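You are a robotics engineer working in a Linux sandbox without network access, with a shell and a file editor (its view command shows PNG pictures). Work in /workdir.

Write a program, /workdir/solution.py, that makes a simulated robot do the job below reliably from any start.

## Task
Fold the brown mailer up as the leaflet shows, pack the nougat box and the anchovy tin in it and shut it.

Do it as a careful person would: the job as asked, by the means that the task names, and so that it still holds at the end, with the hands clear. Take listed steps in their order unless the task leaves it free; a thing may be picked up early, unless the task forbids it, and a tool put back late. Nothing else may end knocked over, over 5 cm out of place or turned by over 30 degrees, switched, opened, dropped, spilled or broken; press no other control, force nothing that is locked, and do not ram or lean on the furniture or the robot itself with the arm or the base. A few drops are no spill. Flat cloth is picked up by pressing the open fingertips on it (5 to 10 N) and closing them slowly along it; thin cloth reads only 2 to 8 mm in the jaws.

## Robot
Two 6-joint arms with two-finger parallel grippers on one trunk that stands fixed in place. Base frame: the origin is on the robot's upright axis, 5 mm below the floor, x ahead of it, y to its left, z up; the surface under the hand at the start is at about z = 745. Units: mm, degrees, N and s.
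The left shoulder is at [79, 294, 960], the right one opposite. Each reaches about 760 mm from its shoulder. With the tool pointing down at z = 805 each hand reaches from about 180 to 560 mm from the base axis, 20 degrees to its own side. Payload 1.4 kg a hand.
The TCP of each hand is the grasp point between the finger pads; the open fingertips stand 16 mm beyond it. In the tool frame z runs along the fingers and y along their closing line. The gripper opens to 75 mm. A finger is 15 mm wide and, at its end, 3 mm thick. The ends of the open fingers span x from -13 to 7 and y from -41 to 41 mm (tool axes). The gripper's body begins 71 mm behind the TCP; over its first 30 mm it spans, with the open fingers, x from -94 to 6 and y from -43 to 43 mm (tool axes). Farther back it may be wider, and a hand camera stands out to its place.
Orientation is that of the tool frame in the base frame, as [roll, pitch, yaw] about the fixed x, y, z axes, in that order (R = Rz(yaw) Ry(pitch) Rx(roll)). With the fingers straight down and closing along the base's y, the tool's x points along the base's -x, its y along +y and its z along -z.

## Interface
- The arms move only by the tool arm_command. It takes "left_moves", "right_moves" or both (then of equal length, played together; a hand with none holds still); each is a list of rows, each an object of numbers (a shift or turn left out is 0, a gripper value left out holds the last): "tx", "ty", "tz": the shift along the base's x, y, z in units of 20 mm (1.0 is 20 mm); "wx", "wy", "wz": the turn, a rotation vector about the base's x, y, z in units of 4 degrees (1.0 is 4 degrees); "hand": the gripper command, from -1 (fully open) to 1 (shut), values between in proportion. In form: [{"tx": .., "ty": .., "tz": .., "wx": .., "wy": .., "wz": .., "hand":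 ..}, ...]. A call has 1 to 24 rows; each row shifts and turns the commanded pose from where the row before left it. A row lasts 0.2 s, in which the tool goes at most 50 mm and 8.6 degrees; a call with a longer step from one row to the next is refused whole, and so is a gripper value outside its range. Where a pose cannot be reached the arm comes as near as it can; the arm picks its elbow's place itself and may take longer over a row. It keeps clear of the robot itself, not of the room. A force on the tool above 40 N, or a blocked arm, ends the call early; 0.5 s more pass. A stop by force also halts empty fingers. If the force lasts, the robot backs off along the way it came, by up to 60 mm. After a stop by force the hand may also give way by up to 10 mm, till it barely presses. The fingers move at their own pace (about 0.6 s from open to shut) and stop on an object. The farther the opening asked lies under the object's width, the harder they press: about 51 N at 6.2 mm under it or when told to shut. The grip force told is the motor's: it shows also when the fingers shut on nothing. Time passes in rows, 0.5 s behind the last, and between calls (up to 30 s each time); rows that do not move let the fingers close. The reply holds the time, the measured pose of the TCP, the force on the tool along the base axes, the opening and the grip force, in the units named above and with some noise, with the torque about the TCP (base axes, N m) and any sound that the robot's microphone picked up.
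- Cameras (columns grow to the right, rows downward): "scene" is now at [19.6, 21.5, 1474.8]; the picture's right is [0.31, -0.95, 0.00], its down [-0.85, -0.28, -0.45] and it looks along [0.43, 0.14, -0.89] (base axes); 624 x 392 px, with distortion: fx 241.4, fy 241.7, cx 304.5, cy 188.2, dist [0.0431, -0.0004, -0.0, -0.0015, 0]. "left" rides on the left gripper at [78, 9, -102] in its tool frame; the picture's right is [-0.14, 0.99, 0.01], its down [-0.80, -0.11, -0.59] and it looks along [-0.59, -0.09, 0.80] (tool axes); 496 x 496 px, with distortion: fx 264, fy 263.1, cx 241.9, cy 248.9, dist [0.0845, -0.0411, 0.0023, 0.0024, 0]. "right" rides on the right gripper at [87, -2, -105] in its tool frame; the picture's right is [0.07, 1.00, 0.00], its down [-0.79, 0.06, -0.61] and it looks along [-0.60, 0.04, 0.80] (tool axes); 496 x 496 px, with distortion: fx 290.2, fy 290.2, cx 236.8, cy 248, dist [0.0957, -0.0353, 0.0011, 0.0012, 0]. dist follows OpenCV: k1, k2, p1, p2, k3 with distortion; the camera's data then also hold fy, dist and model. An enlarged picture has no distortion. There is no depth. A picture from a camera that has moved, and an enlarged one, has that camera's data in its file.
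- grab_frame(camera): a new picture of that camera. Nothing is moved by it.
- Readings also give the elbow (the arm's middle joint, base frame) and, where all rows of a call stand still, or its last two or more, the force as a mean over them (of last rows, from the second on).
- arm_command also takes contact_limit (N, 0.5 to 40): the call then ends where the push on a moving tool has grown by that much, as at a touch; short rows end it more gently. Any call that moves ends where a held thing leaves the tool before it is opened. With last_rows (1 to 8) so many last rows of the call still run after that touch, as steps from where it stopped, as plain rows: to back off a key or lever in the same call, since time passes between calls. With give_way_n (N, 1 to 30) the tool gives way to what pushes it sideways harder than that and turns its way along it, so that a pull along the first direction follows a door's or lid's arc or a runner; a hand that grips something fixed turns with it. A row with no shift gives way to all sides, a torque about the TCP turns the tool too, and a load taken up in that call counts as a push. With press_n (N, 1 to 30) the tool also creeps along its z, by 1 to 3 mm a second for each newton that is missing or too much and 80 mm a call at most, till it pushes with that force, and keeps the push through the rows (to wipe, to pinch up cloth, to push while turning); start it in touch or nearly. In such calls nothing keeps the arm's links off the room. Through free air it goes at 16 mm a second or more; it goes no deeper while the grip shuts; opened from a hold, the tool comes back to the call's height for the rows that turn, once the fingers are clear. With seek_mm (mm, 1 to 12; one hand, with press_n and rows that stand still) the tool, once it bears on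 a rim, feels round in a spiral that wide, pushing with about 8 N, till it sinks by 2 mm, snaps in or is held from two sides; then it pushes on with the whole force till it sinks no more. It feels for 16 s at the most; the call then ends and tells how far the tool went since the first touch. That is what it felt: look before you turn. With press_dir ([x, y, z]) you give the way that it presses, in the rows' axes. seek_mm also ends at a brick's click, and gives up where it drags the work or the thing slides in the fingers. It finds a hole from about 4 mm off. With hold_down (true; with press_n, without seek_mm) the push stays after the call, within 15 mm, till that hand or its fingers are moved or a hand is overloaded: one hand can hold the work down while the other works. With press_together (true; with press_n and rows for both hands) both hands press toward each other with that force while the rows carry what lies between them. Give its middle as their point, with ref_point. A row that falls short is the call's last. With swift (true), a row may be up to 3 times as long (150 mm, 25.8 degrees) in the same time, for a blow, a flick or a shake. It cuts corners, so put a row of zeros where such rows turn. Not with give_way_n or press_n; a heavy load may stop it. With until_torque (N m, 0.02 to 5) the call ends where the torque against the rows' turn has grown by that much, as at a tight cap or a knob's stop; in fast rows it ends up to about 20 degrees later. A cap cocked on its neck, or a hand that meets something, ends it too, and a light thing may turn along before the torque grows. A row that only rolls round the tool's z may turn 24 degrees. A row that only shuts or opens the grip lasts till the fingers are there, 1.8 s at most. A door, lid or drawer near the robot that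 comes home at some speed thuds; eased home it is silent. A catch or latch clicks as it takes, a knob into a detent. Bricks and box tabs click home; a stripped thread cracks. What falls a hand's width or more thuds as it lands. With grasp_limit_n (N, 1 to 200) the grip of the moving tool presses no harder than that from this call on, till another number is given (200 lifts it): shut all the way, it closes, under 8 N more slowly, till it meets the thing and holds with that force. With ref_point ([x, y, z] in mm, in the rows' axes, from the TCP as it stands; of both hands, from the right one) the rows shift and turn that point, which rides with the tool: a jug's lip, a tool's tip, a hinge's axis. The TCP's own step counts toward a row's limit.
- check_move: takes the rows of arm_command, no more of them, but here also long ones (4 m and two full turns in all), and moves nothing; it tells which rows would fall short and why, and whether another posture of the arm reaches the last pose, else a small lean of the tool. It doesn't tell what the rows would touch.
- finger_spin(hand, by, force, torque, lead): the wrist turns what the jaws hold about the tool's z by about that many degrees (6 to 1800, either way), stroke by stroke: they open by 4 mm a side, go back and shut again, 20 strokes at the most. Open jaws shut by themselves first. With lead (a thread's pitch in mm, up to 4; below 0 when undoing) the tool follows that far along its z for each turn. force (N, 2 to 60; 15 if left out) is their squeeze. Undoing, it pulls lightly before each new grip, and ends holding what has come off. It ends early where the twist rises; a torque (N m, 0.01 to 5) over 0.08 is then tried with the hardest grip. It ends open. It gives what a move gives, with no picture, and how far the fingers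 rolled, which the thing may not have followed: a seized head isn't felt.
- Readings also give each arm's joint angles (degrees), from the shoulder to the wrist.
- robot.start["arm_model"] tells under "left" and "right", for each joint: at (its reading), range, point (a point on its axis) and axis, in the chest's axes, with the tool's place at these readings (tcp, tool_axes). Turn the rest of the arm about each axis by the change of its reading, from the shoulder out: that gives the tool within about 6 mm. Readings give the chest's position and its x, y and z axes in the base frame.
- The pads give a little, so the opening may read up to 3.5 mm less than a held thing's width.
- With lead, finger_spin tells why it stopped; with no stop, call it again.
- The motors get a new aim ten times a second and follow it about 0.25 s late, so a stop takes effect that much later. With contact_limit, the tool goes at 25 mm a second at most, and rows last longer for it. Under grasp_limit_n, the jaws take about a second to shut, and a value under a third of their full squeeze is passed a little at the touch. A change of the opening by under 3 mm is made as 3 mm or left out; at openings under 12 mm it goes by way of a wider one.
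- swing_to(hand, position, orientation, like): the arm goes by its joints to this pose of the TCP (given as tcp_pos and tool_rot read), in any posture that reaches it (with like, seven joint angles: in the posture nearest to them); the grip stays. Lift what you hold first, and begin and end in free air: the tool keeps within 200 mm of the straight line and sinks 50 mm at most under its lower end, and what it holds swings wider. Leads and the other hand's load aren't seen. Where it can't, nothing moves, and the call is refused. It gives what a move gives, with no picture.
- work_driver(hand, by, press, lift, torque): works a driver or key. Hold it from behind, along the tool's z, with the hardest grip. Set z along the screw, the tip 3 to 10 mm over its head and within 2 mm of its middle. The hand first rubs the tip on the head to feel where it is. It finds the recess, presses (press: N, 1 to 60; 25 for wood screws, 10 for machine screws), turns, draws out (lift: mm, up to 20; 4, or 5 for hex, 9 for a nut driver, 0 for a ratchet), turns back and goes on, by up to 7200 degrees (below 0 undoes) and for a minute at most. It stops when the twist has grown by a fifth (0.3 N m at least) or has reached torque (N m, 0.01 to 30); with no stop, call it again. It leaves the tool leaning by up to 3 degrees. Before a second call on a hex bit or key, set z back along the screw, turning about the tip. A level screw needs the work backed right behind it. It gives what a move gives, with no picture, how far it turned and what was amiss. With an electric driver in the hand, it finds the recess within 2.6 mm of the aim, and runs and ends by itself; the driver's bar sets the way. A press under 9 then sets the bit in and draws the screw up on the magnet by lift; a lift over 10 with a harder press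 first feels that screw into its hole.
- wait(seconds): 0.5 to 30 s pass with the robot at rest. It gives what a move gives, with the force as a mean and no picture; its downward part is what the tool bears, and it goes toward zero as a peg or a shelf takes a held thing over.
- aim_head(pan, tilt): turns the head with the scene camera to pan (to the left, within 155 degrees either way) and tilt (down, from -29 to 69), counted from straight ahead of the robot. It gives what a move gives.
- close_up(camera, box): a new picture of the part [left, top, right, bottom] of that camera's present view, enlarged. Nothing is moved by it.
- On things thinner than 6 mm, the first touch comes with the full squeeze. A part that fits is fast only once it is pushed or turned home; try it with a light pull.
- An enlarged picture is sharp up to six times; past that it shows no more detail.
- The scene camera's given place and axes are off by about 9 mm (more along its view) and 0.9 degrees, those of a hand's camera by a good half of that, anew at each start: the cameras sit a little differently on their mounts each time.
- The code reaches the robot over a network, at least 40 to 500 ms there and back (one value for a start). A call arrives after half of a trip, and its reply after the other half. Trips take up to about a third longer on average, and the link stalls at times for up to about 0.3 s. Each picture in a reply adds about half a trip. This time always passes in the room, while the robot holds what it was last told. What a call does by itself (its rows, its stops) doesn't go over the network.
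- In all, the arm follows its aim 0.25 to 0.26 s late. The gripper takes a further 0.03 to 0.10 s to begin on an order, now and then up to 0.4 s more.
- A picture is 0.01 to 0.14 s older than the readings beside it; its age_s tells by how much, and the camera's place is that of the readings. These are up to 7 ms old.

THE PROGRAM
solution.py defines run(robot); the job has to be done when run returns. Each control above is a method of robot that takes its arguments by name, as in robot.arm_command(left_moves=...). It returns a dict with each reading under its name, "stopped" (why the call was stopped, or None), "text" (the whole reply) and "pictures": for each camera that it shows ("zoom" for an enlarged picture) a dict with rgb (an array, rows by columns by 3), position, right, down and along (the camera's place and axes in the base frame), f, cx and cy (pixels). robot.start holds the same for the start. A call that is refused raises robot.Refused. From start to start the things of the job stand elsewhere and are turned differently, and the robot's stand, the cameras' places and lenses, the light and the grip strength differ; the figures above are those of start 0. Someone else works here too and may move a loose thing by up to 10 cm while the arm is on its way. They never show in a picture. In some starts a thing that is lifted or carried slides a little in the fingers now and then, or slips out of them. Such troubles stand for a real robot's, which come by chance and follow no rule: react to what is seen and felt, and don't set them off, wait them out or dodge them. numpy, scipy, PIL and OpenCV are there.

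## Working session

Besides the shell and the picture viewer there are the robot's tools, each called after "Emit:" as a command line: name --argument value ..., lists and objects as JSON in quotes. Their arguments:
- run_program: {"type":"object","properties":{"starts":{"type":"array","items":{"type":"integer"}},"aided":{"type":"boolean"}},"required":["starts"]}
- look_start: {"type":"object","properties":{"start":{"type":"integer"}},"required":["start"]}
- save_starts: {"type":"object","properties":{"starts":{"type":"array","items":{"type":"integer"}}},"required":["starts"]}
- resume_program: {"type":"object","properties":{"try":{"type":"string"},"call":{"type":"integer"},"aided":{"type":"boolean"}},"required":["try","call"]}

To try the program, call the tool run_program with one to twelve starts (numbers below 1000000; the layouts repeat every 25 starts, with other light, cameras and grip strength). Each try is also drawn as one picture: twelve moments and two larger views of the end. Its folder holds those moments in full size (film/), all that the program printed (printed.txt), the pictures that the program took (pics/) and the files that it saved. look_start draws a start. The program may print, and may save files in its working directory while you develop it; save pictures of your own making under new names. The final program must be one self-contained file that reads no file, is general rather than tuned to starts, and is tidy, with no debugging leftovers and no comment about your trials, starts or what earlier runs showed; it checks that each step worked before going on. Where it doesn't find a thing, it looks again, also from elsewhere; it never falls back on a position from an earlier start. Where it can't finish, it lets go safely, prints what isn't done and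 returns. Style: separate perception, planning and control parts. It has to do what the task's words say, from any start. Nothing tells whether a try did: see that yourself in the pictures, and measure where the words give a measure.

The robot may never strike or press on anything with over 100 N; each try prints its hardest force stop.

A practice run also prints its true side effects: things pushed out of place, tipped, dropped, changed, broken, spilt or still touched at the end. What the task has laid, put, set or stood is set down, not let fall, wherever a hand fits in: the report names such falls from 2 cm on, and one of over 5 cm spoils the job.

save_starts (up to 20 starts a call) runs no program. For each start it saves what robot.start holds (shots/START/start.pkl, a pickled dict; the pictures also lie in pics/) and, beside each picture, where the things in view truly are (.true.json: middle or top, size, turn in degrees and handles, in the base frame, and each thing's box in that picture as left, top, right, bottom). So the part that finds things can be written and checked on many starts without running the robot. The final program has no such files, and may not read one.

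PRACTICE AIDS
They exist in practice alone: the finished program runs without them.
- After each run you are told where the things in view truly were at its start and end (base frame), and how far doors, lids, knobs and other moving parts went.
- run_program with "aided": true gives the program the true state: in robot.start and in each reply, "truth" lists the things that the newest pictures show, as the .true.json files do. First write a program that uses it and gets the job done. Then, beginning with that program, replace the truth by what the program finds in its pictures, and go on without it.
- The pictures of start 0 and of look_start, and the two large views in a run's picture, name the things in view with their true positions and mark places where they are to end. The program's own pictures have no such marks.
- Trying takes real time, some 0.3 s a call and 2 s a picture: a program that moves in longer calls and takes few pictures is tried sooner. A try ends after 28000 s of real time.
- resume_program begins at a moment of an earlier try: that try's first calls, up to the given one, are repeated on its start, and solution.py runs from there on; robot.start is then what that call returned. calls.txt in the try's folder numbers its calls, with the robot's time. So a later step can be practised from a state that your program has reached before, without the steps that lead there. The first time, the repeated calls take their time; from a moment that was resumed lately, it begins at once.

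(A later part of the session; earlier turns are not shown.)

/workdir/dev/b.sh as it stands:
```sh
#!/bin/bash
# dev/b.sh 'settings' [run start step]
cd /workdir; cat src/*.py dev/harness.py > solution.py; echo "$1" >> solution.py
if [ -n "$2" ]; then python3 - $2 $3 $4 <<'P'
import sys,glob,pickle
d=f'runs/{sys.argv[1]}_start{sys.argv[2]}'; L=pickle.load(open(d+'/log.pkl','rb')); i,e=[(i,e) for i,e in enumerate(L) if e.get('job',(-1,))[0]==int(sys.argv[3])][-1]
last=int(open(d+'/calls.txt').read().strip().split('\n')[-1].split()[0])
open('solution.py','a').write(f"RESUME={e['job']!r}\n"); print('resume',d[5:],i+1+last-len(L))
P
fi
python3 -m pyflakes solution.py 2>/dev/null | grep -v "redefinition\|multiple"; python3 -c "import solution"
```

Emit:
run_program --starts '[1001,1103,1206,1310,1413,1516,1607,1712,1819,1924]'

```text
start 1001: the program ran to its end; ended at 1505 s after 680 calls; force stops 0; side effects: none; picture: runs/071_start1001/film.png
truly, at the start (base frame, mm): brown mailer middle [480.0, 114.0, 744.0], turned -72.0 degrees; nougat box middle [461.0, 516.0, 751.0], turned -109.0 degrees; brown mailer inside top [484.0, 115.0, 745.0], turned -72.0 degrees; anchovy tin middle [535.0, -206.0, 752.0], turned -36.0 degrees; brown mailer left front ear middle [366.0, 197.0, 744.0], turned to -0.0 degrees (shut 90.0, open 0.0); brown mailer left inner wall middle [421.0, 296.0, 744.0], turned to 0.0 degrees (shut 90.0, open 0.0); brown mailer left wall top middle [432.0, 264.0, 744.0], turned to 0.0 degrees (shut 90.0, open 0.0); brown mailer left outer wall middle [442.0, 232.0, 744.0], turned to -0.0 degrees (shut 90.0, open 0.0); brown mailer front wall middle [400.0, 88.0, 744.0], turned to 0.0 degrees (shut 90.0, open 0.0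); brown mailer left back ear middle [524.0, 248.0, 744.0], turned to 0.0 degrees (shut 90.0, open 0.0); brown mailer back wall middle [560.0, 140.0, 744.0], turned to -0.0 degrees (shut 90.0, open 0.0); brown mailer right front ear middle [435.0, -20.0, 744.0], turned to -0.0 degrees (shut 90.0, open 0.0); brown mailer left lid wing middle [608.0, 265.0, 744.0], turned to 0.0 degrees (shut 90.0, open 0.0); brown mailer right outer wall middle [518.0, -4.0, 744.0], turned to -0.0 degrees (shut 90.0, open 0.0); brown mailer lid middle [639.0, 165.0, 744.0], turned to -0.0 degrees (shut 90.0, open 0.0); brown mailer right back ear middle [594.0, 31.0, 744.0], turned to -0.0 degrees (shut 90.0, open 0.0)
truly, at the end (base frame, mm): nougat box middle [417.0, 16.0, 754.0], turned -179.0 degrees; brown mailer left front ear middle [323.0, -17.0, 773.0], turned to 89.5 degrees (shut 90.0, open 0.0); brown mailer left wall top middle [323.0, 14.0, 805.0], turned to 82.5 degrees (shut 90.0, open 0.0); brown mailer front wall middle [414.0, -40.0, 774.0], turned to 89.1 degrees (shut 90.0, open 0.0); brown mailer tuck flap middle [414.0, -37.0, 773.0], turned to 88.3 degrees (shut 90.0, open 0.0); brown mailer left lid wing middle [333.0, 15.0, 780.0], turned to 95.0 degrees (shut 90.0, open 0.0); brown mailer left outer wall middle [320.0, 14.0, 774.0], turned to 89.6 degrees (shut 90.0, open 0.0); brown mailer left inner wall middle [327.0, 14.0, 776.0], turned to 96.8 degrees (shut 90.0, open 0.0); brown mailer lid middle [413.0, 15.0, 802.0], turned to 91.3 degrees (shut 90.0, open 0.0); brown mailer back wall middle [413.0, 68.0, 774.0], turned to 91.2 degrees (shut 90.0, open 0.0); brown mailer right front ear middle [504.0, -15.0, 773.0], turned to 89.5 degrees (shut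 90.0, open 0.0); brown mailer right wall top middle [504.0, 16.0, 805.0], turned to 83.9 degrees (shut 90.0, open 0.0); brown mailer right lid wing middle [495.0, 17.0, 780.0], turned to 92.0 degrees (shut 90.0, open 0.0); brown mailer right inner wall middle [500.0, 16.0, 775.0], turned to 95.4 degrees (shut 90.0, open 0.0); brown mailer right outer wall middle [507.0, 16.0, 774.0], turned to 89.6 degrees (shut 90.0, open 0.0)
truly, parts that move: brown mailer left front ear turns from 90 (shut) to 0 (open) degrees: -0 at the start, -77 to 149.3 on the way, 89.5 at the end; brown mailer left inner wall turns from 90 (shut) to 0 (open) degrees: 0 at the start, -1.3 to 110.2 on the way, 96.8 at the end; brown mailer left wall top turns from 90 (shut) to 0 (open) degrees: 0 at the start, -1.2 to 99.7 on the way, 82.5 at the end; brown mailer left outer wall turns from 90 (shut) to 0 (open) degrees: -0 at the start, -0 to 90.4 on the way, 89.6 at the end; brown mailer front wall turns from 90 (shut) to 0 (open) degrees: 0 at the start, 0 to 160.6 on the way, 89.1 at the end; brown mailer left back ear turns from 90 (shut) to 0 (open) degrees: 0 at the start, -74.8 to 147.5 on the way, 89.5 at the end; brown mailer back wall turns from 90 (shut) to 0 (open) degrees: -0 at the start, -0.1 to 160 on the way, 91.2 at the end; brown mailer right front ear turns from 90 (shut) to 0 (open) degrees: -0 at the start, -77 to 151.1 on the way, 89.5 at the end
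The mailer is folded, packed and shut.

start 1103: the program ran to its end; ended at 1225 s after 658 calls; force stops 0; side effects: none; picture: runs/071_start1103/film.png
truly, at the start (base frame, mm): brown mailer middle [375.0, -83.0, 743.0], turned -83.0 degrees; nougat box middle [499.0, 216.0, 750.0], turned 142.0 degrees; brown mailer inside top [379.0, -83.0, 745.0], turned -83.0 degrees; anchovy tin middle [349.0, -456.0, 752.0], turned 149.0 degrees; brown mailer left front ear middle [278.0, 19.0, 743.0], turned to -0.0 degrees (shut 90.0, open 0.0); brown mailer left wall top middle [356.0, 73.0, 743.0], turned to 0.0 degrees (shut 90.0, open 0.0); brown mailer left inner wall middle [352.0, 106.0, 743.0], turned to 0.0 degrees (shut 90.0, open 0.0); brown mailer left outer wall middle [360.0, 40.0, 743.0], turned to -0.0 degrees (shut 90.0, open 0.0); brown mailer right front ear middle [306.0, -206.0, 743.0], turned to -0.0 degrees (shut 90.0, open 0.0); brown mailer front wall middle [291.0, -94.0, 743.0], turned to 0.0 degrees (shut 90.0, open 0.0); brown mailer right outer wall middle [390.0, -206.0, 743.0], turned to -0.0 degrees (shut 90.0, open 0.0); brown mailer right wall top middle [394.0, -240.0, 743.0], turned to -0.0 degrees (shut 90.0, open 0.0); brown mailer left back ear middle [443.0, 40.0, 743.0], turned to 0.0 degrees (shut 90.0, open 0.0); brown mailer right inner wall middle [398.0, -273.0, 743.0], turned to 0.0 degrees (shut 90.0, open 0.0); brown mailer right back ear middle [471.0, -186.0, 743.0], turned to -0.0 degrees (shut 90.0, open 0.0); brown mailer back wall middle [459.0, -73.0, 743.0], turned to -0.0 degrees (shut 90.0, open 0.0)
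truly, at the end (base frame, mm): brown mailer middle [410.0, -8.0, 743.0], turned -90.0 degrees; nougat box middle [624.0, 344.0, 750.0], turned 149.0 degrees; brown mailer inside top [414.0, -8.0, 745.0], turned -90.0 degrees; anchovy tin middle [349.0, -456.0, 752.0], turned 149.0 degrees; brown mailer right wall top middle [410.0, -98.0, 805.0], turned to 81.7 degrees (shut 90.0, open 0.0); brown mailer right outer wall middle [410.0, -101.0, 774.0], turned to 89.6 degrees (shut 90.0, open 0.0); brown mailer right inner wall middle [410.0, -94.0, 775.0], turned to 97.8 degrees (shut 90.0, open 0.0); brown mailer right lid wing middle [498.0, -112.0, 845.0], turned to 0.0 degrees (shut 90.0, open 0.0); brown mailer right back ear middle [440.0, -98.0, 773.0], turned to 89.5 degrees (shut 90.0, open 0.0); brown mailer left wall top middle [409.0, 122.0, 794.0], turned to 58.3 degrees (shut 90.0, open 0.0); brown mailer front wall middle [356.0, -8.0, 773.0], turned to 90.6 degrees (shut 90.0, open 0.0); brown mailer left inner wall middle [409.0, 95.0, 813.0], turned to 37.8 degrees (shut 90.0, open 0.0); brown mailer left outer wall middle [409.0, 104.0, 767.0], turned to 51.8 degrees (shut 90.0, open 0.0); brown mailer left front ear middle [379.0, 83.0, 772.0], turned to 87.0 degrees (shut 90.0, open 0.0); brown mailer lid middle [497.0, -8.0, 845.0], turned to -38.3 degrees (shut 90.0, open 0.0); brown mailer left lid wing middle [498.0, 97.0, 845.0], turned to -0.4 degrees (shut 90.0, open 0.0)
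truly, parts that move: brown mailer left front ear turns from 90 (shut) to 0 (open) degrees: -0 at the start, -74.2 to 145.2 on the way, 87 at the end; brown mailer left wall top turns from 90 (shut) to 0 (open) degrees: 0 at the start, 0 to 99.6 on the way, 58.3 at the end; brown mailer left inner wall turns from 90 (shut) to 0 (open) degrees: 0 at the start, 0 to 73 on the way, 37.8 at the end; brown mailer left outer wall turns from 90 (shut) to 0 (open) degrees: -0 at the start, -0 to 90.4 on the way, 51.8 at the end; brown mailer right front ear turns from 90 (shut) to 0 (open) degrees: -0 at the start, -74.2 to 148.1 on the way, 89.5 at the end; brown mailer front wall turns from 90 (shut) to 0 (open) degrees: 0 at the start, 0 to 159.8 on the way, 90.6 at the end; brown mailer right outer wall turns from 90 (shut) to 0 (open) degrees: -0 at the start, -0.1 to 90.4 on the way, 89.6 at the end; brown mailer right wall top turns from 90 (shut) to 0 (open) degrees: -0 at the start, -0.1 to 96.8 on the way, 81.7 at the end
Stopped: it did not take. Not done: roll in the left side; seat the tabs; fold the lid's wings; fold the tuck flap; pack the nougat box; pack the anchovy tin; shut the lid.

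start 1206: the program ran to its end; ended at 292 s after 150 calls; force stops 0; side effects: none; picture: runs/071_start1206/film.png
truly, at the start (base frame, mm): brown mailer middle [292.0, 138.0, 743.0], turned -70.0 degrees; nougat box middle [241.0, 533.0, 750.0], turned -19.0 degrees; brown mailer inside top [295.0, 139.0, 744.0], turned -70.0 degrees; anchovy tin middle [387.0, -98.0, 750.0], turned 12.0 degrees; brown mailer right front ear middle [251.0, 3.0, 743.0], turned to -0.0 degrees (shut 90.0, open 0.0); brown mailer right outer wall middle [333.0, 21.0, 743.0], turned to -0.0 degrees (shut 90.0, open 0.0); brown mailer left back ear middle [332.0, 273.0, 743.0], turned to 0.0 degrees (shut 90.0, open 0.0); brown mailer front wall middle [212.0, 109.0, 743.0], turned to 0.0 degrees (shut 90.0, open 0.0); brown mailer left inner wall middle [228.0, 318.0, 743.0], turned to 0.0 degrees (shut 90.0, open 0.0); brown mailer left wall top middle [239.0, 286.0, 743.0], turned to 0.0 degrees (shut 90.0, open 0.0); brown mailer right wall top middle [344.0, -11.0, 743.0], turned to 0.0 degrees (shut 90.0, open 0.0); brown mailer left outer wall middle [250.0, 254.0, 743.0], turned to -0.0 degrees (shut 90.0, open 0.0); brown mailer left lid wing middle [415.0, 292.0, 743.0], turned to 0.0 degrees (shut 90.0, open 0.0); brown mailer right inner wall middle [356.0, -42.0, 743.0], turned to 0.0 degrees (shut 90.0, open 0.0); brown mailer right back ear middle [408.0, 58.0, 743.0], turned to -0.0 degrees (shut 90.0, open 0.0); brown mailer back wall middle [371.0, 166.0, 743.0], turned to -0.0 degrees (shut 90.0, open 0.0)
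truly, at the end (base frame, mm): brown mailer middle [292.0, 138.0, 743.0], turned -70.0 degrees; nougat box middle [236.0, 601.0, 750.0], turned 0.0 degrees; brown mailer inside top [295.0, 139.0, 744.0], turned -70.0 degrees; anchovy tin middle [387.0, -98.0, 750.0], turned 12.0 degrees; brown mailer left inner wall middle [228.0, 318.0, 743.0], turned to 0.0 degrees (shut 90.0, open 0.0); brown mailer left wall top middle [239.0, 286.0, 743.0], turned to 0.0 degrees (shut 90.0, open 0.0); brown mailer left back ear middle [332.0, 273.0, 743.0], turned to 0.0 degrees (shut 90.0, open 0.0); brown mailer left outer wall middle [250.0, 254.0, 743.0], turned to -0.0 degrees (shut 90.0, open 0.0); brown mailer left lid wing middle [415.0, 292.0, 743.0], turned to 0.0 degrees (shut 90.0, open 0.0); brown mailer left front ear middle [175.0, 217.0, 743.0], turned to -0.0 degrees (shut 90.0, open 0.0)
truly, parts that move: brown mailer right front ear turns from 90 (shut) to 0 (open) degrees: -0 at the start, -0 to -0 on the way, -0 at the end; brown mailer right outer wall turns from 90 (shut) to 0 (open) degrees: -0 at the start, -0 to -0 on the way, -0 at the end; brown mailer left back ear turns from 90 (shut) to 0 (open) degrees: 0 at the start, 0 to 0 on the way, 0 at the end; brown mailer front wall turns from 90 (shut) to 0 (open) degrees: 0 at the start, 0 to 0 on the way, 0 at the end; brown mailer left inner wall turns from 90 (shut) to 0 (open) degrees: 0 at the start, 0 to 0 on the way, 0 at the end; brown mailer left wall top turns from 90 (shut) to 0 (open) degrees: 0 at the start, 0 to 0 on the way, 0 at the end; brown mailer right wall top turns from 90 (shut) to 0 (open) degrees: 0 at the start, 0 to 0 on the way, 0 at the end; brown mailer left outer wall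 turns from 90 (shut) to 0 (open) degrees: -0 at the start, -0 to -0 on the way, -0 at the end
Stopped: a move was cut short: out of reach. Not done: make room for the work; lay the blank straight; raise the front wall; raise the back wall; fold in the ears; roll in the right side; roll in the left side; seat the tabs; fold the lid's wings; fold the tuck flap; pack the nougat box; pack the anchovy tin; shut the lid.

start 1310: the program ran to its end; ended at 1169 s after 609 calls; force stops 0; side effects: none; picture: runs/071_start1310/film.png
truly, at the start (base frame, mm): brown mailer middle [509.0, 151.0, 741.0], turned 8.0 degrees; nougat box middle [399.0, 477.0, 748.0], turned -166.0 degrees; brown mailer inside top [509.0, 155.0, 743.0], turned 8.0 degrees; anchovy tin middle [463.0, -33.0, 749.0], turned -17.0 degrees; brown mailer left lid wing middle [382.0, 302.0, 741.0], turned to -0.0 degrees (shut 90.0, open 0.0); brown mailer left back ear middle [385.0, 217.0, 741.0], turned to 0.0 degrees (shut 90.0, open 0.0); brown mailer lid middle [485.0, 317.0, 741.0], turned to 0.0 degrees (shut 90.0, open 0.0); brown mailer tuck flap middle [474.0, 395.0, 741.0], turned to -0.0 degrees (shut 90.0, open 0.0); brown mailer back wall middle [497.0, 235.0, 741.0], turned to 0.0 degrees (shut 90.0, open 0.0); brown mailer left wall top middle [353.0, 128.0, 741.0], turned to -0.0 degrees (shut 90.0, open 0.0); brown mailer left outer wall middle [386.0, 133.0, 741.0], turned to 0.0 degrees (shut 90.0, open 0.0); brown mailer left inner wall middle [320.0, 124.0, 741.0], turned to -0.0 degrees (shut 90.0, open 0.0); brown mailer right lid wing middle [588.0, 332.0, 741.0], turned to 0.0 degrees (shut 90.0, open 0.0); brown mailer left front ear middle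 [409.0, 53.0, 741.0], turned to -0.0 degrees (shut 90.0, open 0.0); brown mailer right back ear middle [610.0, 250.0, 741.0], turned to -0.0 degrees (shut 90.0, open 0.0); mailer leaflet middle [670.0, -186.0, 872.0], turned -85.0 degrees
truly, at the end (base frame, mm): brown mailer middle [411.0, 19.0, 741.0], turned 0.0 degrees; nougat box middle [415.0, 19.0, 751.0], turned 180.0 degrees; brown mailer left front ear middle [321.0, -11.0, 771.0], turned to 89.5 degrees (shut 90.0, open 0.0); brown mailer front wall middle [411.0, -35.0, 772.0], turned to 89.3 degrees (shut 90.0, open 0.0); brown mailer left wall top middle [321.0, 19.0, 803.0], turned to 82.6 degrees (shut 90.0, open 0.0); brown mailer tuck flap middle [411.0, -32.0, 771.0], turned to 88.1 degrees (shut 90.0, open 0.0); brown mailer left lid wing middle [329.0, 21.0, 778.0], turned to 89.0 degrees (shut 90.0, open 0.0); brown mailer left inner wall middle [325.0, 19.0, 773.0], turned to 96.7 degrees (shut 90.0, open 0.0); brown mailer left outer wall middle [317.0, 19.0, 772.0], turned to 89.6 degrees (shut 90.0, open 0.0); brown mailer lid middle [411.0, 20.0, 800.0], turned to 91.4 degrees (shut 90.0, open 0.0); brown mailer right front ear middle [501.0, -12.0, 771.0], turned to 89.5 degrees (shut 90.0, open 0.0); brown mailer right wall top middle [501.0, 19.0, 803.0], turned to 84.0 degrees (shut 90.0, open 0.0); brown mailer back wall middle [411.0, 73.0, 772.0], turned to 91.1 degrees (shut 90.0, open 0.0); brown mailer right lid wing middle [492.0, 20.0, 778.0], turned to 91.6 degrees (shut 90.0, open 0.0); brown mailer right inner wall middle [497.0, 19.0, 773.0], turned to 95.3 degrees (shut 90.0, open 0.0); brown mailer right outer wall middle [505.0, 19.0, 772.0], turned to 89.6 degrees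 (shut 90.0, open 0.0)
truly, parts that move: brown mailer left lid wing turns from 90 (shut) to 0 (open) degrees: -0 at the start, -0 to 150.6 on the way, 89 at the end; brown mailer left back ear turns from 90 (shut) to 0 (open) degrees: 0 at the start, -74.7 to 149.1 on the way, 89.5 at the end; brown mailer lid turns from 90 (shut) to 0 (open) degrees: 0 at the start, -100 to 91.5 on the way, 91.4 at the end; brown mailer tuck flap turns from 90 (shut) to 0 (open) degrees: -0 at the start, -11.7 to 118.2 on the way, 88.1 at the end; brown mailer back wall turns from 90 (shut) to 0 (open) degrees: 0 at the start, 0 to 160 on the way, 91.1 at the end; brown mailer left wall top turns from 90 (shut) to 0 (open) degrees: -0 at the start, -1.3 to 98.5 on the way, 82.6 at the end; brown mailer left outer wall turns from 90 (shut) to 0 (open) degrees: 0 at the start, 0 to 90.4 on the way, 89.6 at the end; brown mailer left inner wall turns from 90 (shut) to 0 (open) degrees: -0 at the start, -1.1 to 104 on the way, 96.7 at the end
The mailer is folded, packed and shut.

start 1413: the program ran to its end; ended at 1315 s after 689 calls; force stops 0; side effects: none; picture: runs/071_start1413/film.png
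truly, at the start (base frame, mm): brown mailer middle [470.0, 102.0, 736.0], turned 143.0 degrees; nougat box middle [298.0, -346.0, 743.0], turned 99.0 degrees; brown mailer inside top [468.0, 99.0, 737.0], turned 143.0 degrees; anchovy tin middle [515.0, 331.0, 744.0], turned 19.0 degrees; brown mailer tuck flap middle [322.0, -95.0, 736.0], turned to -0.0 degrees (shut 90.0, open 0.0); brown mailer lid middle [370.0, -32.0, 736.0], turned to -0.0 degrees (shut 90.0, open 0.0); brown mailer right lid wing middle [286.0, 30.0, 736.0], turned to 0.0 degrees (shut 90.0, open 0.0); brown mailer left lid wing middle [453.0, -95.0, 736.0], turned to 0.0 degrees (shut 90.0, open 0.0); brown mailer back wall middle [419.0, 34.0, 736.0], turned to -0.0 degrees (shut 90.0, open 0.0); steel barrel middle [496.0, 750.0, 780.0], turned -131.0 degrees; brown mailer right back ear middle [329.0, 104.0, 736.0], turned to -0.0 degrees (shut 90.0, open 0.0); brown mailer left back ear middle [511.0, -32.0, 736.0], turned to 0.0 degrees (shut 90.0, open 0.0); piston middle [421.0, 810.0, 758.0], turned -97.0 degrees; brown mailer right outer wall middle [371.0, 177.0, 736.0], turned to -0.0 degrees (shut 90.0, open 0.0); brown mailer left outer wall middle [569.0, 28.0, 736.0], turned to -0.0 degrees (shut 90.0, open 0.0); brown mailer right inner wall middle [317.0, 217.0, 736.0], turned to 0.0 degrees (shut 90.0, open 0.0)
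truly, at the end (base frame, mm): anchovy tin middle [425.0, -2.0, 764.0], turned -2.0 degrees; brown mailer left front ear middle [329.0, -29.0, 765.0], turned to 89.5 degrees (shut 90.0, open 0.0); brown mailer left wall top middle [330.0, 1.0, 797.0], turned to 82.2 degrees (shut 90.0, open 0.0); brown mailer front wall middle [419.0, -55.0, 766.0], turned to 89.4 degrees (shut 90.0, open 0.0); brown mailer tuck flap middle [419.0, -52.0, 765.0], turned to 88.1 degrees (shut 90.0, open 0.0); brown mailer left lid wing middle [338.0, 2.0, 772.0], turned to 89.0 degrees (shut 90.0, open 0.0); mailer leaflet middle [511.0, -433.0, 867.0], turned -119.0 degrees; brown mailer left inner wall middle [334.0, 1.0, 768.0], turned to 97.1 degrees (shut 90.0, open 0.0); brown mailer left outer wall middle [327.0, 2.0, 766.0], turned to 89.6 degrees (shut 90.0, open 0.0); brown mailer lid middle [420.0, 0.0, 794.0], turned to 91.5 degrees (shut 90.0, open 0.0); brown mailer right front ear middle [510.0, -34.0, 765.0], turned to 89.5 degrees (shut 90.0, open 0.0); brown mailer right wall top middle [511.0, -3.0, 797.0], turned to 83.6 degrees (shut 90.0, open 0.0); brown mailer back wall middle [422.0, 53.0, 766.0], turned to 91.0 degrees (shut 90.0, open 0.0); brown mailer right lid wing middle [502.0, -2.0, 772.0], turned to 89.9 degrees (shut 90.0, open 0.0); brown mailer right inner wall middle [507.0, -3.0, 767.0], turned to 95.9 degrees (shut 90.0, open 0.0); brown mailer right outer wall middle [514.0, -3.0, 766.0], turned to 89.6 degrees (shut 90.0, open 0.0)
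truly, parts that move: brown mailer tuck flap turns from 90 (shut) to 0 (open) degrees: -0 at the start, -11.9 to 117.9 on the way, 88.1 at the end; brown mailer lid turns from 90 (shut) to 0 (open) degrees: -0 at the start, -99.3 to 91.5 on the way, 91.5 at the end; brown mailer right lid wing turns from 90 (shut) to 0 (open) degrees: 0 at the start, 0 to 155.2 on the way, 89.9 at the end; brown mailer left lid wing turns from 90 (shut) to 0 (open) degrees: 0 at the start, -0.1 to 153.4 on the way, 89 at the end; brown mailer back wall turns from 90 (shut) to 0 (open) degrees: -0 at the start, -0.1 to 158.3 on the way, 91 at the end; brown mailer right back ear turns from 90 (shut) to 0 (open) degrees: -0 at the start, -69.4 to 147.3 on the way, 89.5 at the end; brown mailer left back ear turns from 90 (shut) to 0 (open) degrees: 0 at the start, -69.4 to 149.3 on the way, 89.5 at the end; brown mailer right outer wall turns from 90 (shut) to 0 (open) degrees: -0 at the start, -0 to 90.4 on the way, 89.6 at the end
The mailer is folded, packed and shut.

start 1516: the program ran to its end; ended at 1290 s after 692 calls; force stops 0; side effects: none; picture: runs/071_start1516/film.png
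truly, at the start (base frame, mm): brown mailer middle [385.0, -4.0, 736.0], turned -90.0 degrees; nougat box middle [308.0, -323.0, 743.0], turned 109.0 degrees; brown mailer inside top [389.0, -4.0, 738.0], turned -90.0 degrees; anchovy tin middle [465.0, 285.0, 745.0], turned 5.0 degrees; steel barrel middle [381.0, 660.0, 782.0], turned -66.0 degrees; brown mailer right front ear middle [302.0, -118.0, 736.0], turned to -0.0 degrees (shut 90.0, open 0.0); brown mailer right outer wall middle [385.0, -128.0, 736.0], turned to -0.0 degrees (shut 90.0, open 0.0); brown mailer right wall top middle [386.0, -162.0, 736.0], turned to -0.0 degrees (shut 90.0, open 0.0); brown mailer right inner wall middle [386.0, -195.0, 736.0], turned to 0.0 degrees (shut 90.0, open 0.0); brown mailer front wall middle [300.0, -5.0, 736.0], turned to 0.0 degrees (shut 90.0, open 0.0); piston middle [297.0, 714.0, 760.0], turned -119.0 degrees; brown mailer right back ear middle [468.0, -117.0, 736.0], turned to -0.0 degrees (shut 90.0, open 0.0); brown mailer back wall middle [469.0, -4.0, 736.0], turned to -0.0 degrees (shut 90.0, open 0.0); brown mailer left front ear middle [301.0, 109.0, 736.0], turned to -0.0 degrees (shut 90.0, open 0.0); brown mailer right lid wing middle [553.0, -108.0, 736.0], turned to 0.0 degrees (shut 90.0, open 0.0); brown mailer left outer wall middle [384.0, 120.0, 736.0], turned to -0.0 degrees (shut 90.0, open 0.0)
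truly, at the end (base frame, mm): anchovy tin middle [409.0, 15.0, 765.0], turned 2.0 degrees; brown mailer left wall top middle [315.0, 12.0, 798.0], turned to 81.5 degrees (shut 90.0, open 0.0); brown mailer front wall middle [406.0, -41.0, 766.0], turned to 89.3 degrees (shut 90.0, open 0.0); brown mailer tuck flap middle [406.0, -38.0, 765.0], turned to 88.1 degrees (shut 90.0, open 0.0); brown mailer left lid wing middle [323.0, 13.0, 772.0], turned to 89.7 degrees (shut 90.0, open 0.0); brown mailer left inner wall middle [319.0, 12.0, 768.0], turned to 97.8 degrees (shut 90.0, open 0.0); brown mailer left outer wall middle [312.0, 12.0, 767.0], turned to 89.6 degrees (shut 90.0, open 0.0); brown mailer lid middle [405.0, 14.0, 795.0], turned to 91.5 degrees (shut 90.0, open 0.0); mailer leaflet middle [501.0, -462.0, 867.0], turned -118.0 degrees; brown mailer right front ear middle [496.0, -15.0, 765.0], turned to 89.5 degrees (shut 90.0, open 0.0); brown mailer right wall top middle [495.0, 15.0, 798.0], turned to 82.9 degrees (shut 90.0, open 0.0); brown mailer back wall middle [404.0, 67.0, 767.0], turned to 91.0 degrees (shut 90.0, open 0.0); steel barrel middle [381.0, 660.0, 782.0], turned -66.0 degrees; brown mailer right lid wing middle [488.0, 16.0, 772.0], turned to 89.0 degrees (shut 90.0, open 0.0); brown mailer right inner wall middle [492.0, 15.0, 768.0], turned to 96.4 degrees (shut 90.0, open 0.0); brown mailer right outer wall middle [499.0, 15.0, 767.0], turned to 89.6 degrees (shut 90.0, open 0.0)
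truly, parts that move: brown mailer right front ear turns from 90 (shut) to 0 (open) degrees: -0 at the start, -77.2 to 150.6 on the way, 89.5 at the end; brown mailer right outer wall turns from 90 (shut) to 0 (open) degrees: -0 at the start, -0 to 90.4 on the way, 89.6 at the end; brown mailer right wall top turns from 90 (shut) to 0 (open) degrees: -0 at the start, -0 to 99.5 on the way, 82.9 at the end; brown mailer right inner wall turns from 90 (shut) to 0 (open) degrees: 0 at the start, 0 to 108.7 on the way, 96.4 at the end; brown mailer front wall turns from 90 (shut) to 0 (open) degrees: 0 at the start, 0 to 160.7 on the way, 89.3 at the end; brown mailer right back ear turns from 90 (shut) to 0 (open) degrees: -0 at the start, -73.3 to 144 on the way, 89.5 at the end; brown mailer back wall turns from 90 (shut) to 0 (open) degrees: -0 at the start, -0 to 159.5 on the way, 91 at the end; brown mailer left front ear turns from 90 (shut) to 0 (open) degrees: -0 at the start, -77.2 to 145.9 on the way, 89.5 at the end
The mailer is folded, packed and shut.

start 1607: the program ran to its end; ended at 1366 s after 703 calls; force stops 0; side effects: none; picture: runs/071_start1607/film.png
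truly, at the start (base frame, mm): brown mailer middle [465.0, -73.0, 750.0], turned -105.0 degrees; nougat box middle [461.0, 237.0, 757.0], turned -81.0 degrees; brown mailer inside top [468.0, -74.0, 751.0], turned -105.0 degrees; anchovy tin middle [418.0, -465.0, 758.0], turned 104.0 degrees; brown mailer right front ear middle [355.0, -162.0, 750.0], turned to -0.0 degrees (shut 90.0, open 0.0); brown mailer right inner wall middle [416.0, -258.0, 750.0], turned to 0.0 degrees (shut 90.0, open 0.0); brown mailer right wall top middle [425.0, -226.0, 750.0], turned to -0.0 degrees (shut 90.0, open 0.0); brown mailer right outer wall middle [433.0, -193.0, 750.0], turned to -0.0 degrees (shut 90.0, open 0.0); steel barrel middle [389.0, 590.0, 800.0], turned -54.0 degrees; piston middle [283.0, 602.0, 773.0], turned -64.0 degrees; brown mailer front wall middle [383.0, -52.0, 750.0], turned to 0.0 degrees (shut 90.0, open 0.0); brown mailer right back ear middle [516.0, -204.0, 750.0], turned to -0.0 degrees (shut 90.0, open 0.0); brown mailer back wall middle [547.0, -94.0, 750.0], turned to -0.0 degrees (shut 90.0, open 0.0); brown mailer right lid wing middle [601.0, -216.0, 750.0], turned to 0.0 degrees (shut 90.0, open 0.0); brown mailer left front ear middle [413.0, 58.0, 750.0], turned to -0.0 degrees (shut 90.0, open 0.0); brown mailer lid middle [627.0, -115.0, 750.0], turned to -0.0 degrees (shut 90.0, open 0.0)
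truly, at the end (base frame, mm): brown mailer middle [403.0, 3.0, 750.0], turned 1.0 degrees; nougat box middle [408.0, 4.0, 760.0], turned 2.0 degrees; brown mailer inside top [403.0, 7.0, 751.0], turned 1.0 degrees; brown mailer left front ear middle [314.0, -29.0, 779.0], turned to 89.5 degrees (shut 90.0, open 0.0); brown mailer left wall top middle [313.0, 1.0, 811.0], turned to 82.1 degrees (shut 90.0, open 0.0); brown mailer front wall middle [405.0, -51.0, 780.0], turned to 89.4 degrees (shut 90.0, open 0.0); brown mailer tuck flap middle [405.0, -48.0, 779.0], turned to 88.1 degrees (shut 90.0, open 0.0); brown mailer left lid wing middle [321.0, 3.0, 786.0], turned to 89.0 degrees (shut 90.0, open 0.0); brown mailer left outer wall middle [310.0, 1.0, 780.0], turned to 89.6 degrees (shut 90.0, open 0.0); brown mailer left inner wall middle [317.0, 1.0, 782.0], turned to 97.2 degrees (shut 90.0, open 0.0); steel barrel middle [389.0, 590.0, 800.0], turned -54.0 degrees; brown mailer lid middle [403.0, 4.0, 808.0], turned to 91.5 degrees (shut 90.0, open 0.0); piston middle [283.0, 602.0, 773.0], turned -64.0 degrees; brown mailer right front ear middle [494.0, -25.0, 779.0], turned to 89.5 degrees (shut 90.0, open 0.0); brown mailer right wall top middle [494.0, 5.0, 811.0], turned to 82.9 degrees (shut 90.0, open 0.0); brown mailer back wall middle [402.0, 57.0, 780.0], turned to 91.0 degrees (shut 90.0, open 0.0)
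truly, parts that move: brown mailer right front ear turns from 90 (shut) to 0 (open) degrees: -0 at the start, -76.7 to 150.8 on the way, 89.5 at the end; brown mailer right inner wall turns from 90 (shut) to 0 (open) degrees: 0 at the start, 0 to 109.1 on the way, 96.4 at the end; brown mailer right wall top turns from 90 (shut) to 0 (open) degrees: -0 at the start, -0 to 99.2 on the way, 82.9 at the end; brown mailer right outer wall turns from 90 (shut) to 0 (open) degrees: -0 at the start, -0 to 90.4 on the way, 89.6 at the end; brown mailer front wall turns from 90 (shut) to 0 (open) degrees: 0 at the start, 0 to 160.6 on the way, 89.4 at the end; brown mailer right back ear turns from 90 (shut) to 0 (open) degrees: -0 at the start, -73.9 to 143.8 on the way, 89.5 at the end; brown mailer back wall turns from 90 (shut) to 0 (open) degrees: -0 at the start, -0 to 159.7 on the way, 91 at the end; brown mailer right lid wing turns from 90 (shut) to 0 (open) degrees: 0 at the start, 0 to 152.2 on the way, 89 at the end
The mailer is folded, packed and shut.

start 1712: the program ran to its end; ended at 1403 s after 692 calls; force stops 0; side effects: none; picture: runs/071_start1712/film.png
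truly, at the start (base frame, mm): brown mailer middle [371.0, -13.0, 746.0], turned -87.0 degrees; nougat box middle [438.0, 332.0, 753.0], turned -54.0 degrees; brown mailer inside top [375.0, -13.0, 748.0], turned -87.0 degrees; anchovy tin middle [311.0, -292.0, 755.0], turned -157.0 degrees; brown mailer left front ear middle [282.0, 96.0, 746.0], turned to -0.0 degrees (shut 90.0, open 0.0); brown mailer left wall top middle [362.0, 144.0, 746.0], turned to 0.0 degrees (shut 90.0, open 0.0); brown mailer left outer wall middle [364.0, 111.0, 746.0], turned to -0.0 degrees (shut 90.0, open 0.0); brown mailer left inner wall middle [360.0, 178.0, 746.0], turned to 0.0 degrees (shut 90.0, open 0.0); brown mailer left back ear middle [448.0, 105.0, 746.0], turned to 0.0 degrees (shut 90.0, open 0.0); brown mailer front wall middle [287.0, -18.0, 746.0], turned to 0.0 degrees (shut 90.0, open 0.0); brown mailer back wall middle [455.0, -9.0, 746.0], turned to -0.0 degrees (shut 90.0, open 0.0); brown mailer left lid wing middle [533.0, 100.0, 746.0], turned to 0.0 degrees (shut 90.0, open 0.0); mailer leaflet middle [588.0, -421.0, 877.0], turned -107.0 degrees; brown mailer right front ear middle [294.0, -131.0, 746.0], turned to -0.0 degrees (shut 90.0, open 0.0); brown mailer lid middle [538.0, -4.0, 746.0], turned to -0.0 degrees (shut 90.0, open 0.0); brown mailer right outer wall middle [377.0, -137.0, 746.0], turned to -0.0 degrees (shut 90.0, open 0.0)
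truly, at the end (base frame, mm): nougat box middle [400.0, 4.0, 756.0], turned -1.0 degrees; brown mailer left front ear middle [307.0, -26.0, 776.0], turned to 89.5 degrees (shut 90.0, open 0.0); brown mailer left wall top middle [307.0, 5.0, 808.0], turned to 81.4 degrees (shut 90.0, open 0.0); brown mailer front wall middle [396.0, -51.0, 776.0], turned to 89.3 degrees (shut 90.0, open 0.0); brown mailer tuck flap middle [396.0, -48.0, 775.0], turned to 88.2 degrees (shut 90.0, open 0.0); brown mailer left lid wing middle [315.0, 6.0, 782.0], turned to 88.8 degrees (shut 90.0, open 0.0); brown mailer left inner wall middle [311.0, 5.0, 778.0], turned to 98.1 degrees (shut 90.0, open 0.0); brown mailer left outer wall middle [304.0, 5.0, 777.0], turned to 89.6 degrees (shut 90.0, open 0.0); brown mailer lid middle [397.0, 4.0, 805.0], turned to 91.4 degrees (shut 90.0, open 0.0); brown mailer right front ear middle [487.0, -28.0, 776.0], turned to 89.5 degrees (shut 90.0, open 0.0); brown mailer right wall top middle [487.0, 3.0, 808.0], turned to 83.1 degrees (shut 90.0, open 0.0); brown mailer back wall middle [398.0, 57.0, 777.0], turned to 91.1 degrees (shut 90.0, open 0.0); brown mailer right lid wing middle [477.0, 4.0, 782.0], turned to 94.2 degrees (shut 90.0, open 0.0); brown mailer right inner wall middle [483.0, 3.0, 778.0], turned to 96.1 degrees (shut 90.0, open 0.0); brown mailer right outer wall middle [491.0, 3.0, 777.0], turned to 89.6 degrees (shut 90.0, open 0.0); mailer leaflet middle [588.0, -421.0, 877.0], turned -107.0 degrees
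truly, parts that move: brown mailer left front ear turns from 90 (shut) to 0 (open) degrees: -0 at the start, -77.1 to 153.8 on the way, 89.5 at the end; brown mailer left wall top turns from 90 (shut) to 0 (open) degrees: 0 at the start, 0 to 98.6 on the way, 81.4 at the end; brown mailer left outer wall turns from 90 (shut) to 0 (open) degrees: -0 at the start, -0 to 90.4 on the way, 89.6 at the end; brown mailer left inner wall turns from 90 (shut) to 0 (open) degrees: 0 at the start, 0 to 111.2 on the way, 98.1 at the end; brown mailer left back ear turns from 90 (shut) to 0 (open) degrees: 0 at the start, -76.3 to 145.5 on the way, 89.5 at the end; brown mailer front wall turns from 90 (shut) to 0 (open) degrees: 0 at the start, 0 to 160.7 on the way, 89.3 at the end; brown mailer back wall turns from 90 (shut) to 0 (open) degrees: -0 at the start, -0 to 160.4 on the way, 91.1 at the end; brown mailer left lid wing turns from 90 (shut) to 0 (open) degrees: 0 at the start, -0.1 to 152.9 on the way, 88.8 at the end
The mailer is folded, packed and shut.

start 1819: the program ran to its end; ended at 1244 s after 666 calls; force stops 0; side effects: none; picture: runs/071_start1819/film.png
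truly, at the start (base frame, mm): brown mailer middle [410.0, -26.0, 736.0], turned -75.0 degrees; nougat box middle [436.0, 301.0, 743.0], turned -85.0 degrees; brown mailer inside top [413.0, -25.0, 737.0], turned -75.0 degrees; anchovy tin middle [386.0, -321.0, 744.0], turned -35.0 degrees; brown mailer right front ear middle [360.0, -158.0, 736.0], turned to -0.0 degrees (shut 90.0, open 0.0); brown mailer left front ear middle [299.0, 61.0, 736.0], turned to -0.0 degrees (shut 90.0, open 0.0); brown mailer left wall top middle [368.0, 126.0, 736.0], turned to 0.0 degrees (shut 90.0, open 0.0); brown mailer left outer wall middle [377.0, 93.0, 736.0], turned to -0.0 degrees (shut 90.0, open 0.0); brown mailer left inner wall middle [359.0, 158.0, 736.0], turned to 0.0 degrees (shut 90.0, open 0.0); brown mailer right wall top middle [451.0, -178.0, 736.0], turned to -0.0 degrees (shut 90.0, open 0.0); brown mailer right outer wall middle [442.0, -146.0, 736.0], turned to -0.0 degrees (shut 90.0, open 0.0); brown mailer right inner wall middle [460.0, -210.0, 736.0], turned to 0.0 degrees (shut 90.0, open 0.0); brown mailer left back ear middle [459.0, 105.0, 736.0], turned to 0.0 degrees (shut 90.0, open 0.0); brown mailer front wall middle [328.0, -49.0, 736.0], turned to 0.0 degrees (shut 90.0, open 0.0); brown mailer right back ear middle [520.0, -114.0, 736.0], turned to -0.0 degrees (shut 90.0, open 0.0); brown mailer back wall middle [491.0, -4.0, 736.0], turned to -0.0 degrees (shut 90.0, open 0.0)
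truly, at the end (base frame, mm): brown mailer middle [418.0, 8.0, 736.0], turned -1.0 degrees; nougat box middle [421.0, 8.0, 746.0], turned -1.0 degrees; brown mailer left front ear middle [328.0, -21.0, 765.0], turned to 89.5 degrees (shut 90.0, open 0.0); brown mailer left wall top middle [328.0, 9.0, 797.0], turned to 82.1 degrees (shut 90.0, open 0.0); brown mailer front wall middle [417.0, -46.0, 766.0], turned to 89.4 degrees (shut 90.0, open 0.0); brown mailer tuck flap middle [417.0, -43.0, 765.0], turned to 88.1 degrees (shut 90.0, open 0.0); brown mailer left lid wing middle [336.0, 10.0, 772.0], turned to 89.0 degrees (shut 90.0, open 0.0); brown mailer left inner wall middle [332.0, 9.0, 768.0], turned to 97.2 degrees (shut 90.0, open 0.0); brown mailer left outer wall middle [325.0, 9.0, 766.0], turned to 89.6 degrees (shut 90.0, open 0.0); brown mailer lid middle [418.0, 8.0, 794.0], turned to 91.5 degrees (shut 90.0, open 0.0); steel barrel middle [311.0, 654.0, 779.0], turned -138.0 degrees; brown mailer right front ear middle [508.0, -24.0, 765.0], turned to 89.5 degrees (shut 90.0, open 0.0); brown mailer right wall top middle [508.0, 7.0, 797.0], turned to 82.6 degrees (shut 90.0, open 0.0); brown mailer back wall middle [419.0, 61.0, 766.0], turned to 91.0 degrees (shut 90.0, open 0.0); brown mailer right lid wing middle [500.0, 8.0, 772.0], turned to 90.1 degrees (shut 90.0, open 0.0); mailer leaflet middle [593.0, -426.0, 867.0], turned -108.0 degrees
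truly, parts that move: brown mailer right front ear turns from 90 (shut) to 0 (open) degrees: -0 at the start, -75.2 to 147.6 on the way, 89.5 at the end; brown mailer left front ear turns from 90 (shut) to 0 (open) degrees: -0 at the start, -75.2 to 144 on the way, 89.5 at the end; brown mailer left wall top turns from 90 (shut) to 0 (open) degrees: 0 at the start, 0 to 98.6 on the way, 82.1 at the end; brown mailer left outer wall turns from 90 (shut) to 0 (open) degrees: -0 at the start, -0 to 90.4 on the way, 89.6 at the end; brown mailer left inner wall turns from 90 (shut) to 0 (open) degrees: 0 at the start, 0 to 109.6 on the way, 97.2 at the end; brown mailer right wall top turns from 90 (shut) to 0 (open) degrees: -0 at the start, -0.1 to 98.5 on the way, 82.6 at the end; brown mailer right outer wall turns from 90 (shut) to 0 (open) degrees: -0 at the start, -0 to 90.4 on the way, 89.6 at the end; brown mailer right inner wall turns from 90 (shut) to 0 (open) degrees: 0 at the start, 0 to 110.2 on the way, 96.7 at the end
The mailer is folded, packed and shut.

start 1924: the program ran to its end; ended at 1326 s after 667 calls; force stops 0; side effects: none; picture: runs/071_start1924/film.png
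truly, at the start (base frame, mm): brown mailer middle [464.0, 58.0, 735.0], turned -61.0 degrees; nougat box middle [554.0, 356.0, 742.0], turned 30.0 degrees; brown mailer inside top [468.0, 60.0, 736.0], turned -61.0 degrees; anchovy tin middle [545.0, -338.0, 743.0], turned -48.0 degrees; steel barrel middle [253.0, 708.0, 781.0], turned -41.0 degrees; brown mailer left inner wall middle [372.0, 226.0, 735.0], turned to 0.0 degrees (shut 90.0, open 0.0); brown mailer left wall top middle [388.0, 197.0, 735.0], turned to 0.0 degrees (shut 90.0, open 0.0); brown mailer left outer wall middle [405.0, 167.0, 735.0], turned to -0.0 degrees (shut 90.0, open 0.0); brown mailer left back ear middle [483.0, 198.0, 735.0], turned to 0.0 degrees (shut 90.0, open 0.0)
truly, at the end (base frame, mm): nougat box middle [420.0, 13.0, 745.0], turned 0.0 degrees; brown mailer left front ear middle [328.0, -19.0, 764.0], turned to 89.5 degrees (shut 90.0, open 0.0); brown mailer left wall top middle [328.0, 11.0, 797.0], turned to 82.1 degrees (shut 90.0, open 0.0); brown mailer front wall middle [418.0, -43.0, 765.0], turned to 89.3 degrees (shut 90.0, open 0.0); brown mailer tuck flap middle [418.0, -40.0, 764.0], turned to 88.1 degrees (shut 90.0, open 0.0); brown mailer left lid wing middle [336.0, 12.0, 771.0], turned to 90.5 degrees (shut 90.0, open 0.0); brown mailer left inner wall middle [331.0, 11.0, 767.0], turned to 97.4 degrees (shut 90.0, open 0.0); brown mailer left outer wall middle [324.0, 11.0, 766.0], turned to 89.6 degrees (shut 90.0, open 0.0); brown mailer lid middle [418.0, 12.0, 794.0], turned to 91.5 degrees (shut 90.0, open 0.0); brown mailer right front ear middle [508.0, -18.0, 764.0], turned to 89.5 degrees (shut 90.0, open 0.0); brown mailer right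 wall top middle [508.0, 12.0, 796.0], turned to 83.6 degrees (shut 90.0, open 0.0); brown mailer back wall middle [417.0, 65.0, 766.0], turned to 91.1 degrees (shut 90.0, open 0.0); brown mailer right lid wing middle [499.0, 13.0, 771.0], turned to 93.3 degrees (shut 90.0, open 0.0); brown mailer right inner wall middle [504.0, 12.0, 767.0], turned to 95.7 degrees (shut 90.0, open 0.0); brown mailer right outer wall middle [511.0, 12.0, 766.0], turned to 89.6 degrees (shut 90.0, open 0.0); steel barrel middle [253.0, 708.0, 781.0], turned -41.0 degrees
truly, parts that move: brown mailer left inner wall turns from 90 (shut) to 0 (open) degrees: 0 at the start, -1.4 to 110.6 on the way, 97.4 at the end; brown mailer left wall top turns from 90 (shut) to 0 (open) degrees: 0 at the start, -1.4 to 99.7 on the way, 82.1 at the end; brown mailer left outer wall turns from 90 (shut) to 0 (open) degrees: -0 at the start, -0 to 90.4 on the way, 89.6 at the end; brown mailer left back ear turns from 90 (shut) to 0 (open) degrees: 0 at the start, -74.7 to 146.2 on the way, 89.5 at the end; brown mailer left front ear turns from 90 (shut) to 0 (open) degrees: -0 at the start, -75.5 to 148.1 on the way, 89.5 at the end; brown mailer left lid wing turns from 90 (shut) to 0 (open) degrees: 0 at the start, 0 to 155.9 on the way, 90.5 at the end; brown mailer front wall turns from 90 (shut) to 0 (open) degrees: 0 at the start, 0 to 160.2 on the way, 89.3 at the end; brown mailer back wall turns from 90 (shut) to 0 (open) degrees: -0 at the start, -0 to 159.9 on the way, 91.1 at the end
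The mailer is folded, packed and shut.
```

```bash
cd /workdir; cp solution.py bak/final_071.py; sed -n '96,152p' runs/071_start1206/calls.txt | cut -c1-110 | awk 'NR%1==0' | paste - - | cut -c1-200; ls runs/071_start1206/pics | tail -12 | tr '\n' ' '; ls runs/071_start1103/pics | tail -22 | tr '\n' ' '; dev/b.sh 'UPTO=8'
```

```text
96 161.8 s grab_frame	97 168.1 s arm_command
98 170.1 s arm_command	99 175.7 s arm_command
100 176.9 s arm_command	101 178.2 s arm_command
102 179.2 s arm_command	103 180.2 s arm_command
104 181.4 s arm_command	105 182.4 s arm_command
106 183.4 s arm_command	107 184.4 s arm_command
108 185.4 s arm_command	109 186.4 s arm_command
110 187.4 s arm_command	111 188.4 s arm_command
112 192.2 s arm_command	113 196.3 s arm_command
114 200.1 s arm_command	115 200.3 s close_up
116 204.7 s arm_command	117 205.0 s close_up
118 211.1 s arm_command	119 212.2 s arm_command
120 215.4 s arm_command	121 216.4 s arm_command
122 217.6 s arm_command	123 217.9 s close_up
124 224.1 s arm_command	125 225.9 s arm_command
126 226.1 s grab_frame	127 226.6 s close_up
128 231.2 s arm_command	129 232.3 s swing_to
130 237.9 s arm_command	131 240.9 s arm_command
132 242.2 s wait	133 242.6 s grab_frame
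134 251.7 s arm_command	135 255.5 s arm_command
136 261.2 s arm_command	137 262.3 s swing_to
138 265.9 s arm_command	139 267.7 s arm_command
140 268.0 s close_up	141 274.2 s arm_command
142 275.4 s arm_command	143 278.9 s arm_command
144 281.3 s arm_command	145 282.6 s arm_command
146 282.9 s close_up	147 288.9 s arm_command
148 290.6 s arm_command	149 290.9 s grab_frame
150 291.2 s close_up	
153_zoom.json 153_zoom.png 160_left.json 160_left.png 168_zoom.json 168_zoom.png 175_zoom.json 175_zoom.png 179_scene.json 179_scene.png 180_zoom.json 180_zoom.png 445_zoom.json 445_zoom.png 508_zoom.json 508_zoom.png 516_zoom.json 516_zoom.png 571_zoom.json 571_zoom.png 578_zoom.json 578_zoom.png 607_zoom.json 607_zoom.png 633_zoom.json 633_zoom.png 659_zoom.json 659_zoom.png 685_zoom.json 685_zoom.png 691_zoom.json 691_zoom.png 717_zoom.json 717_zoom.png 
```

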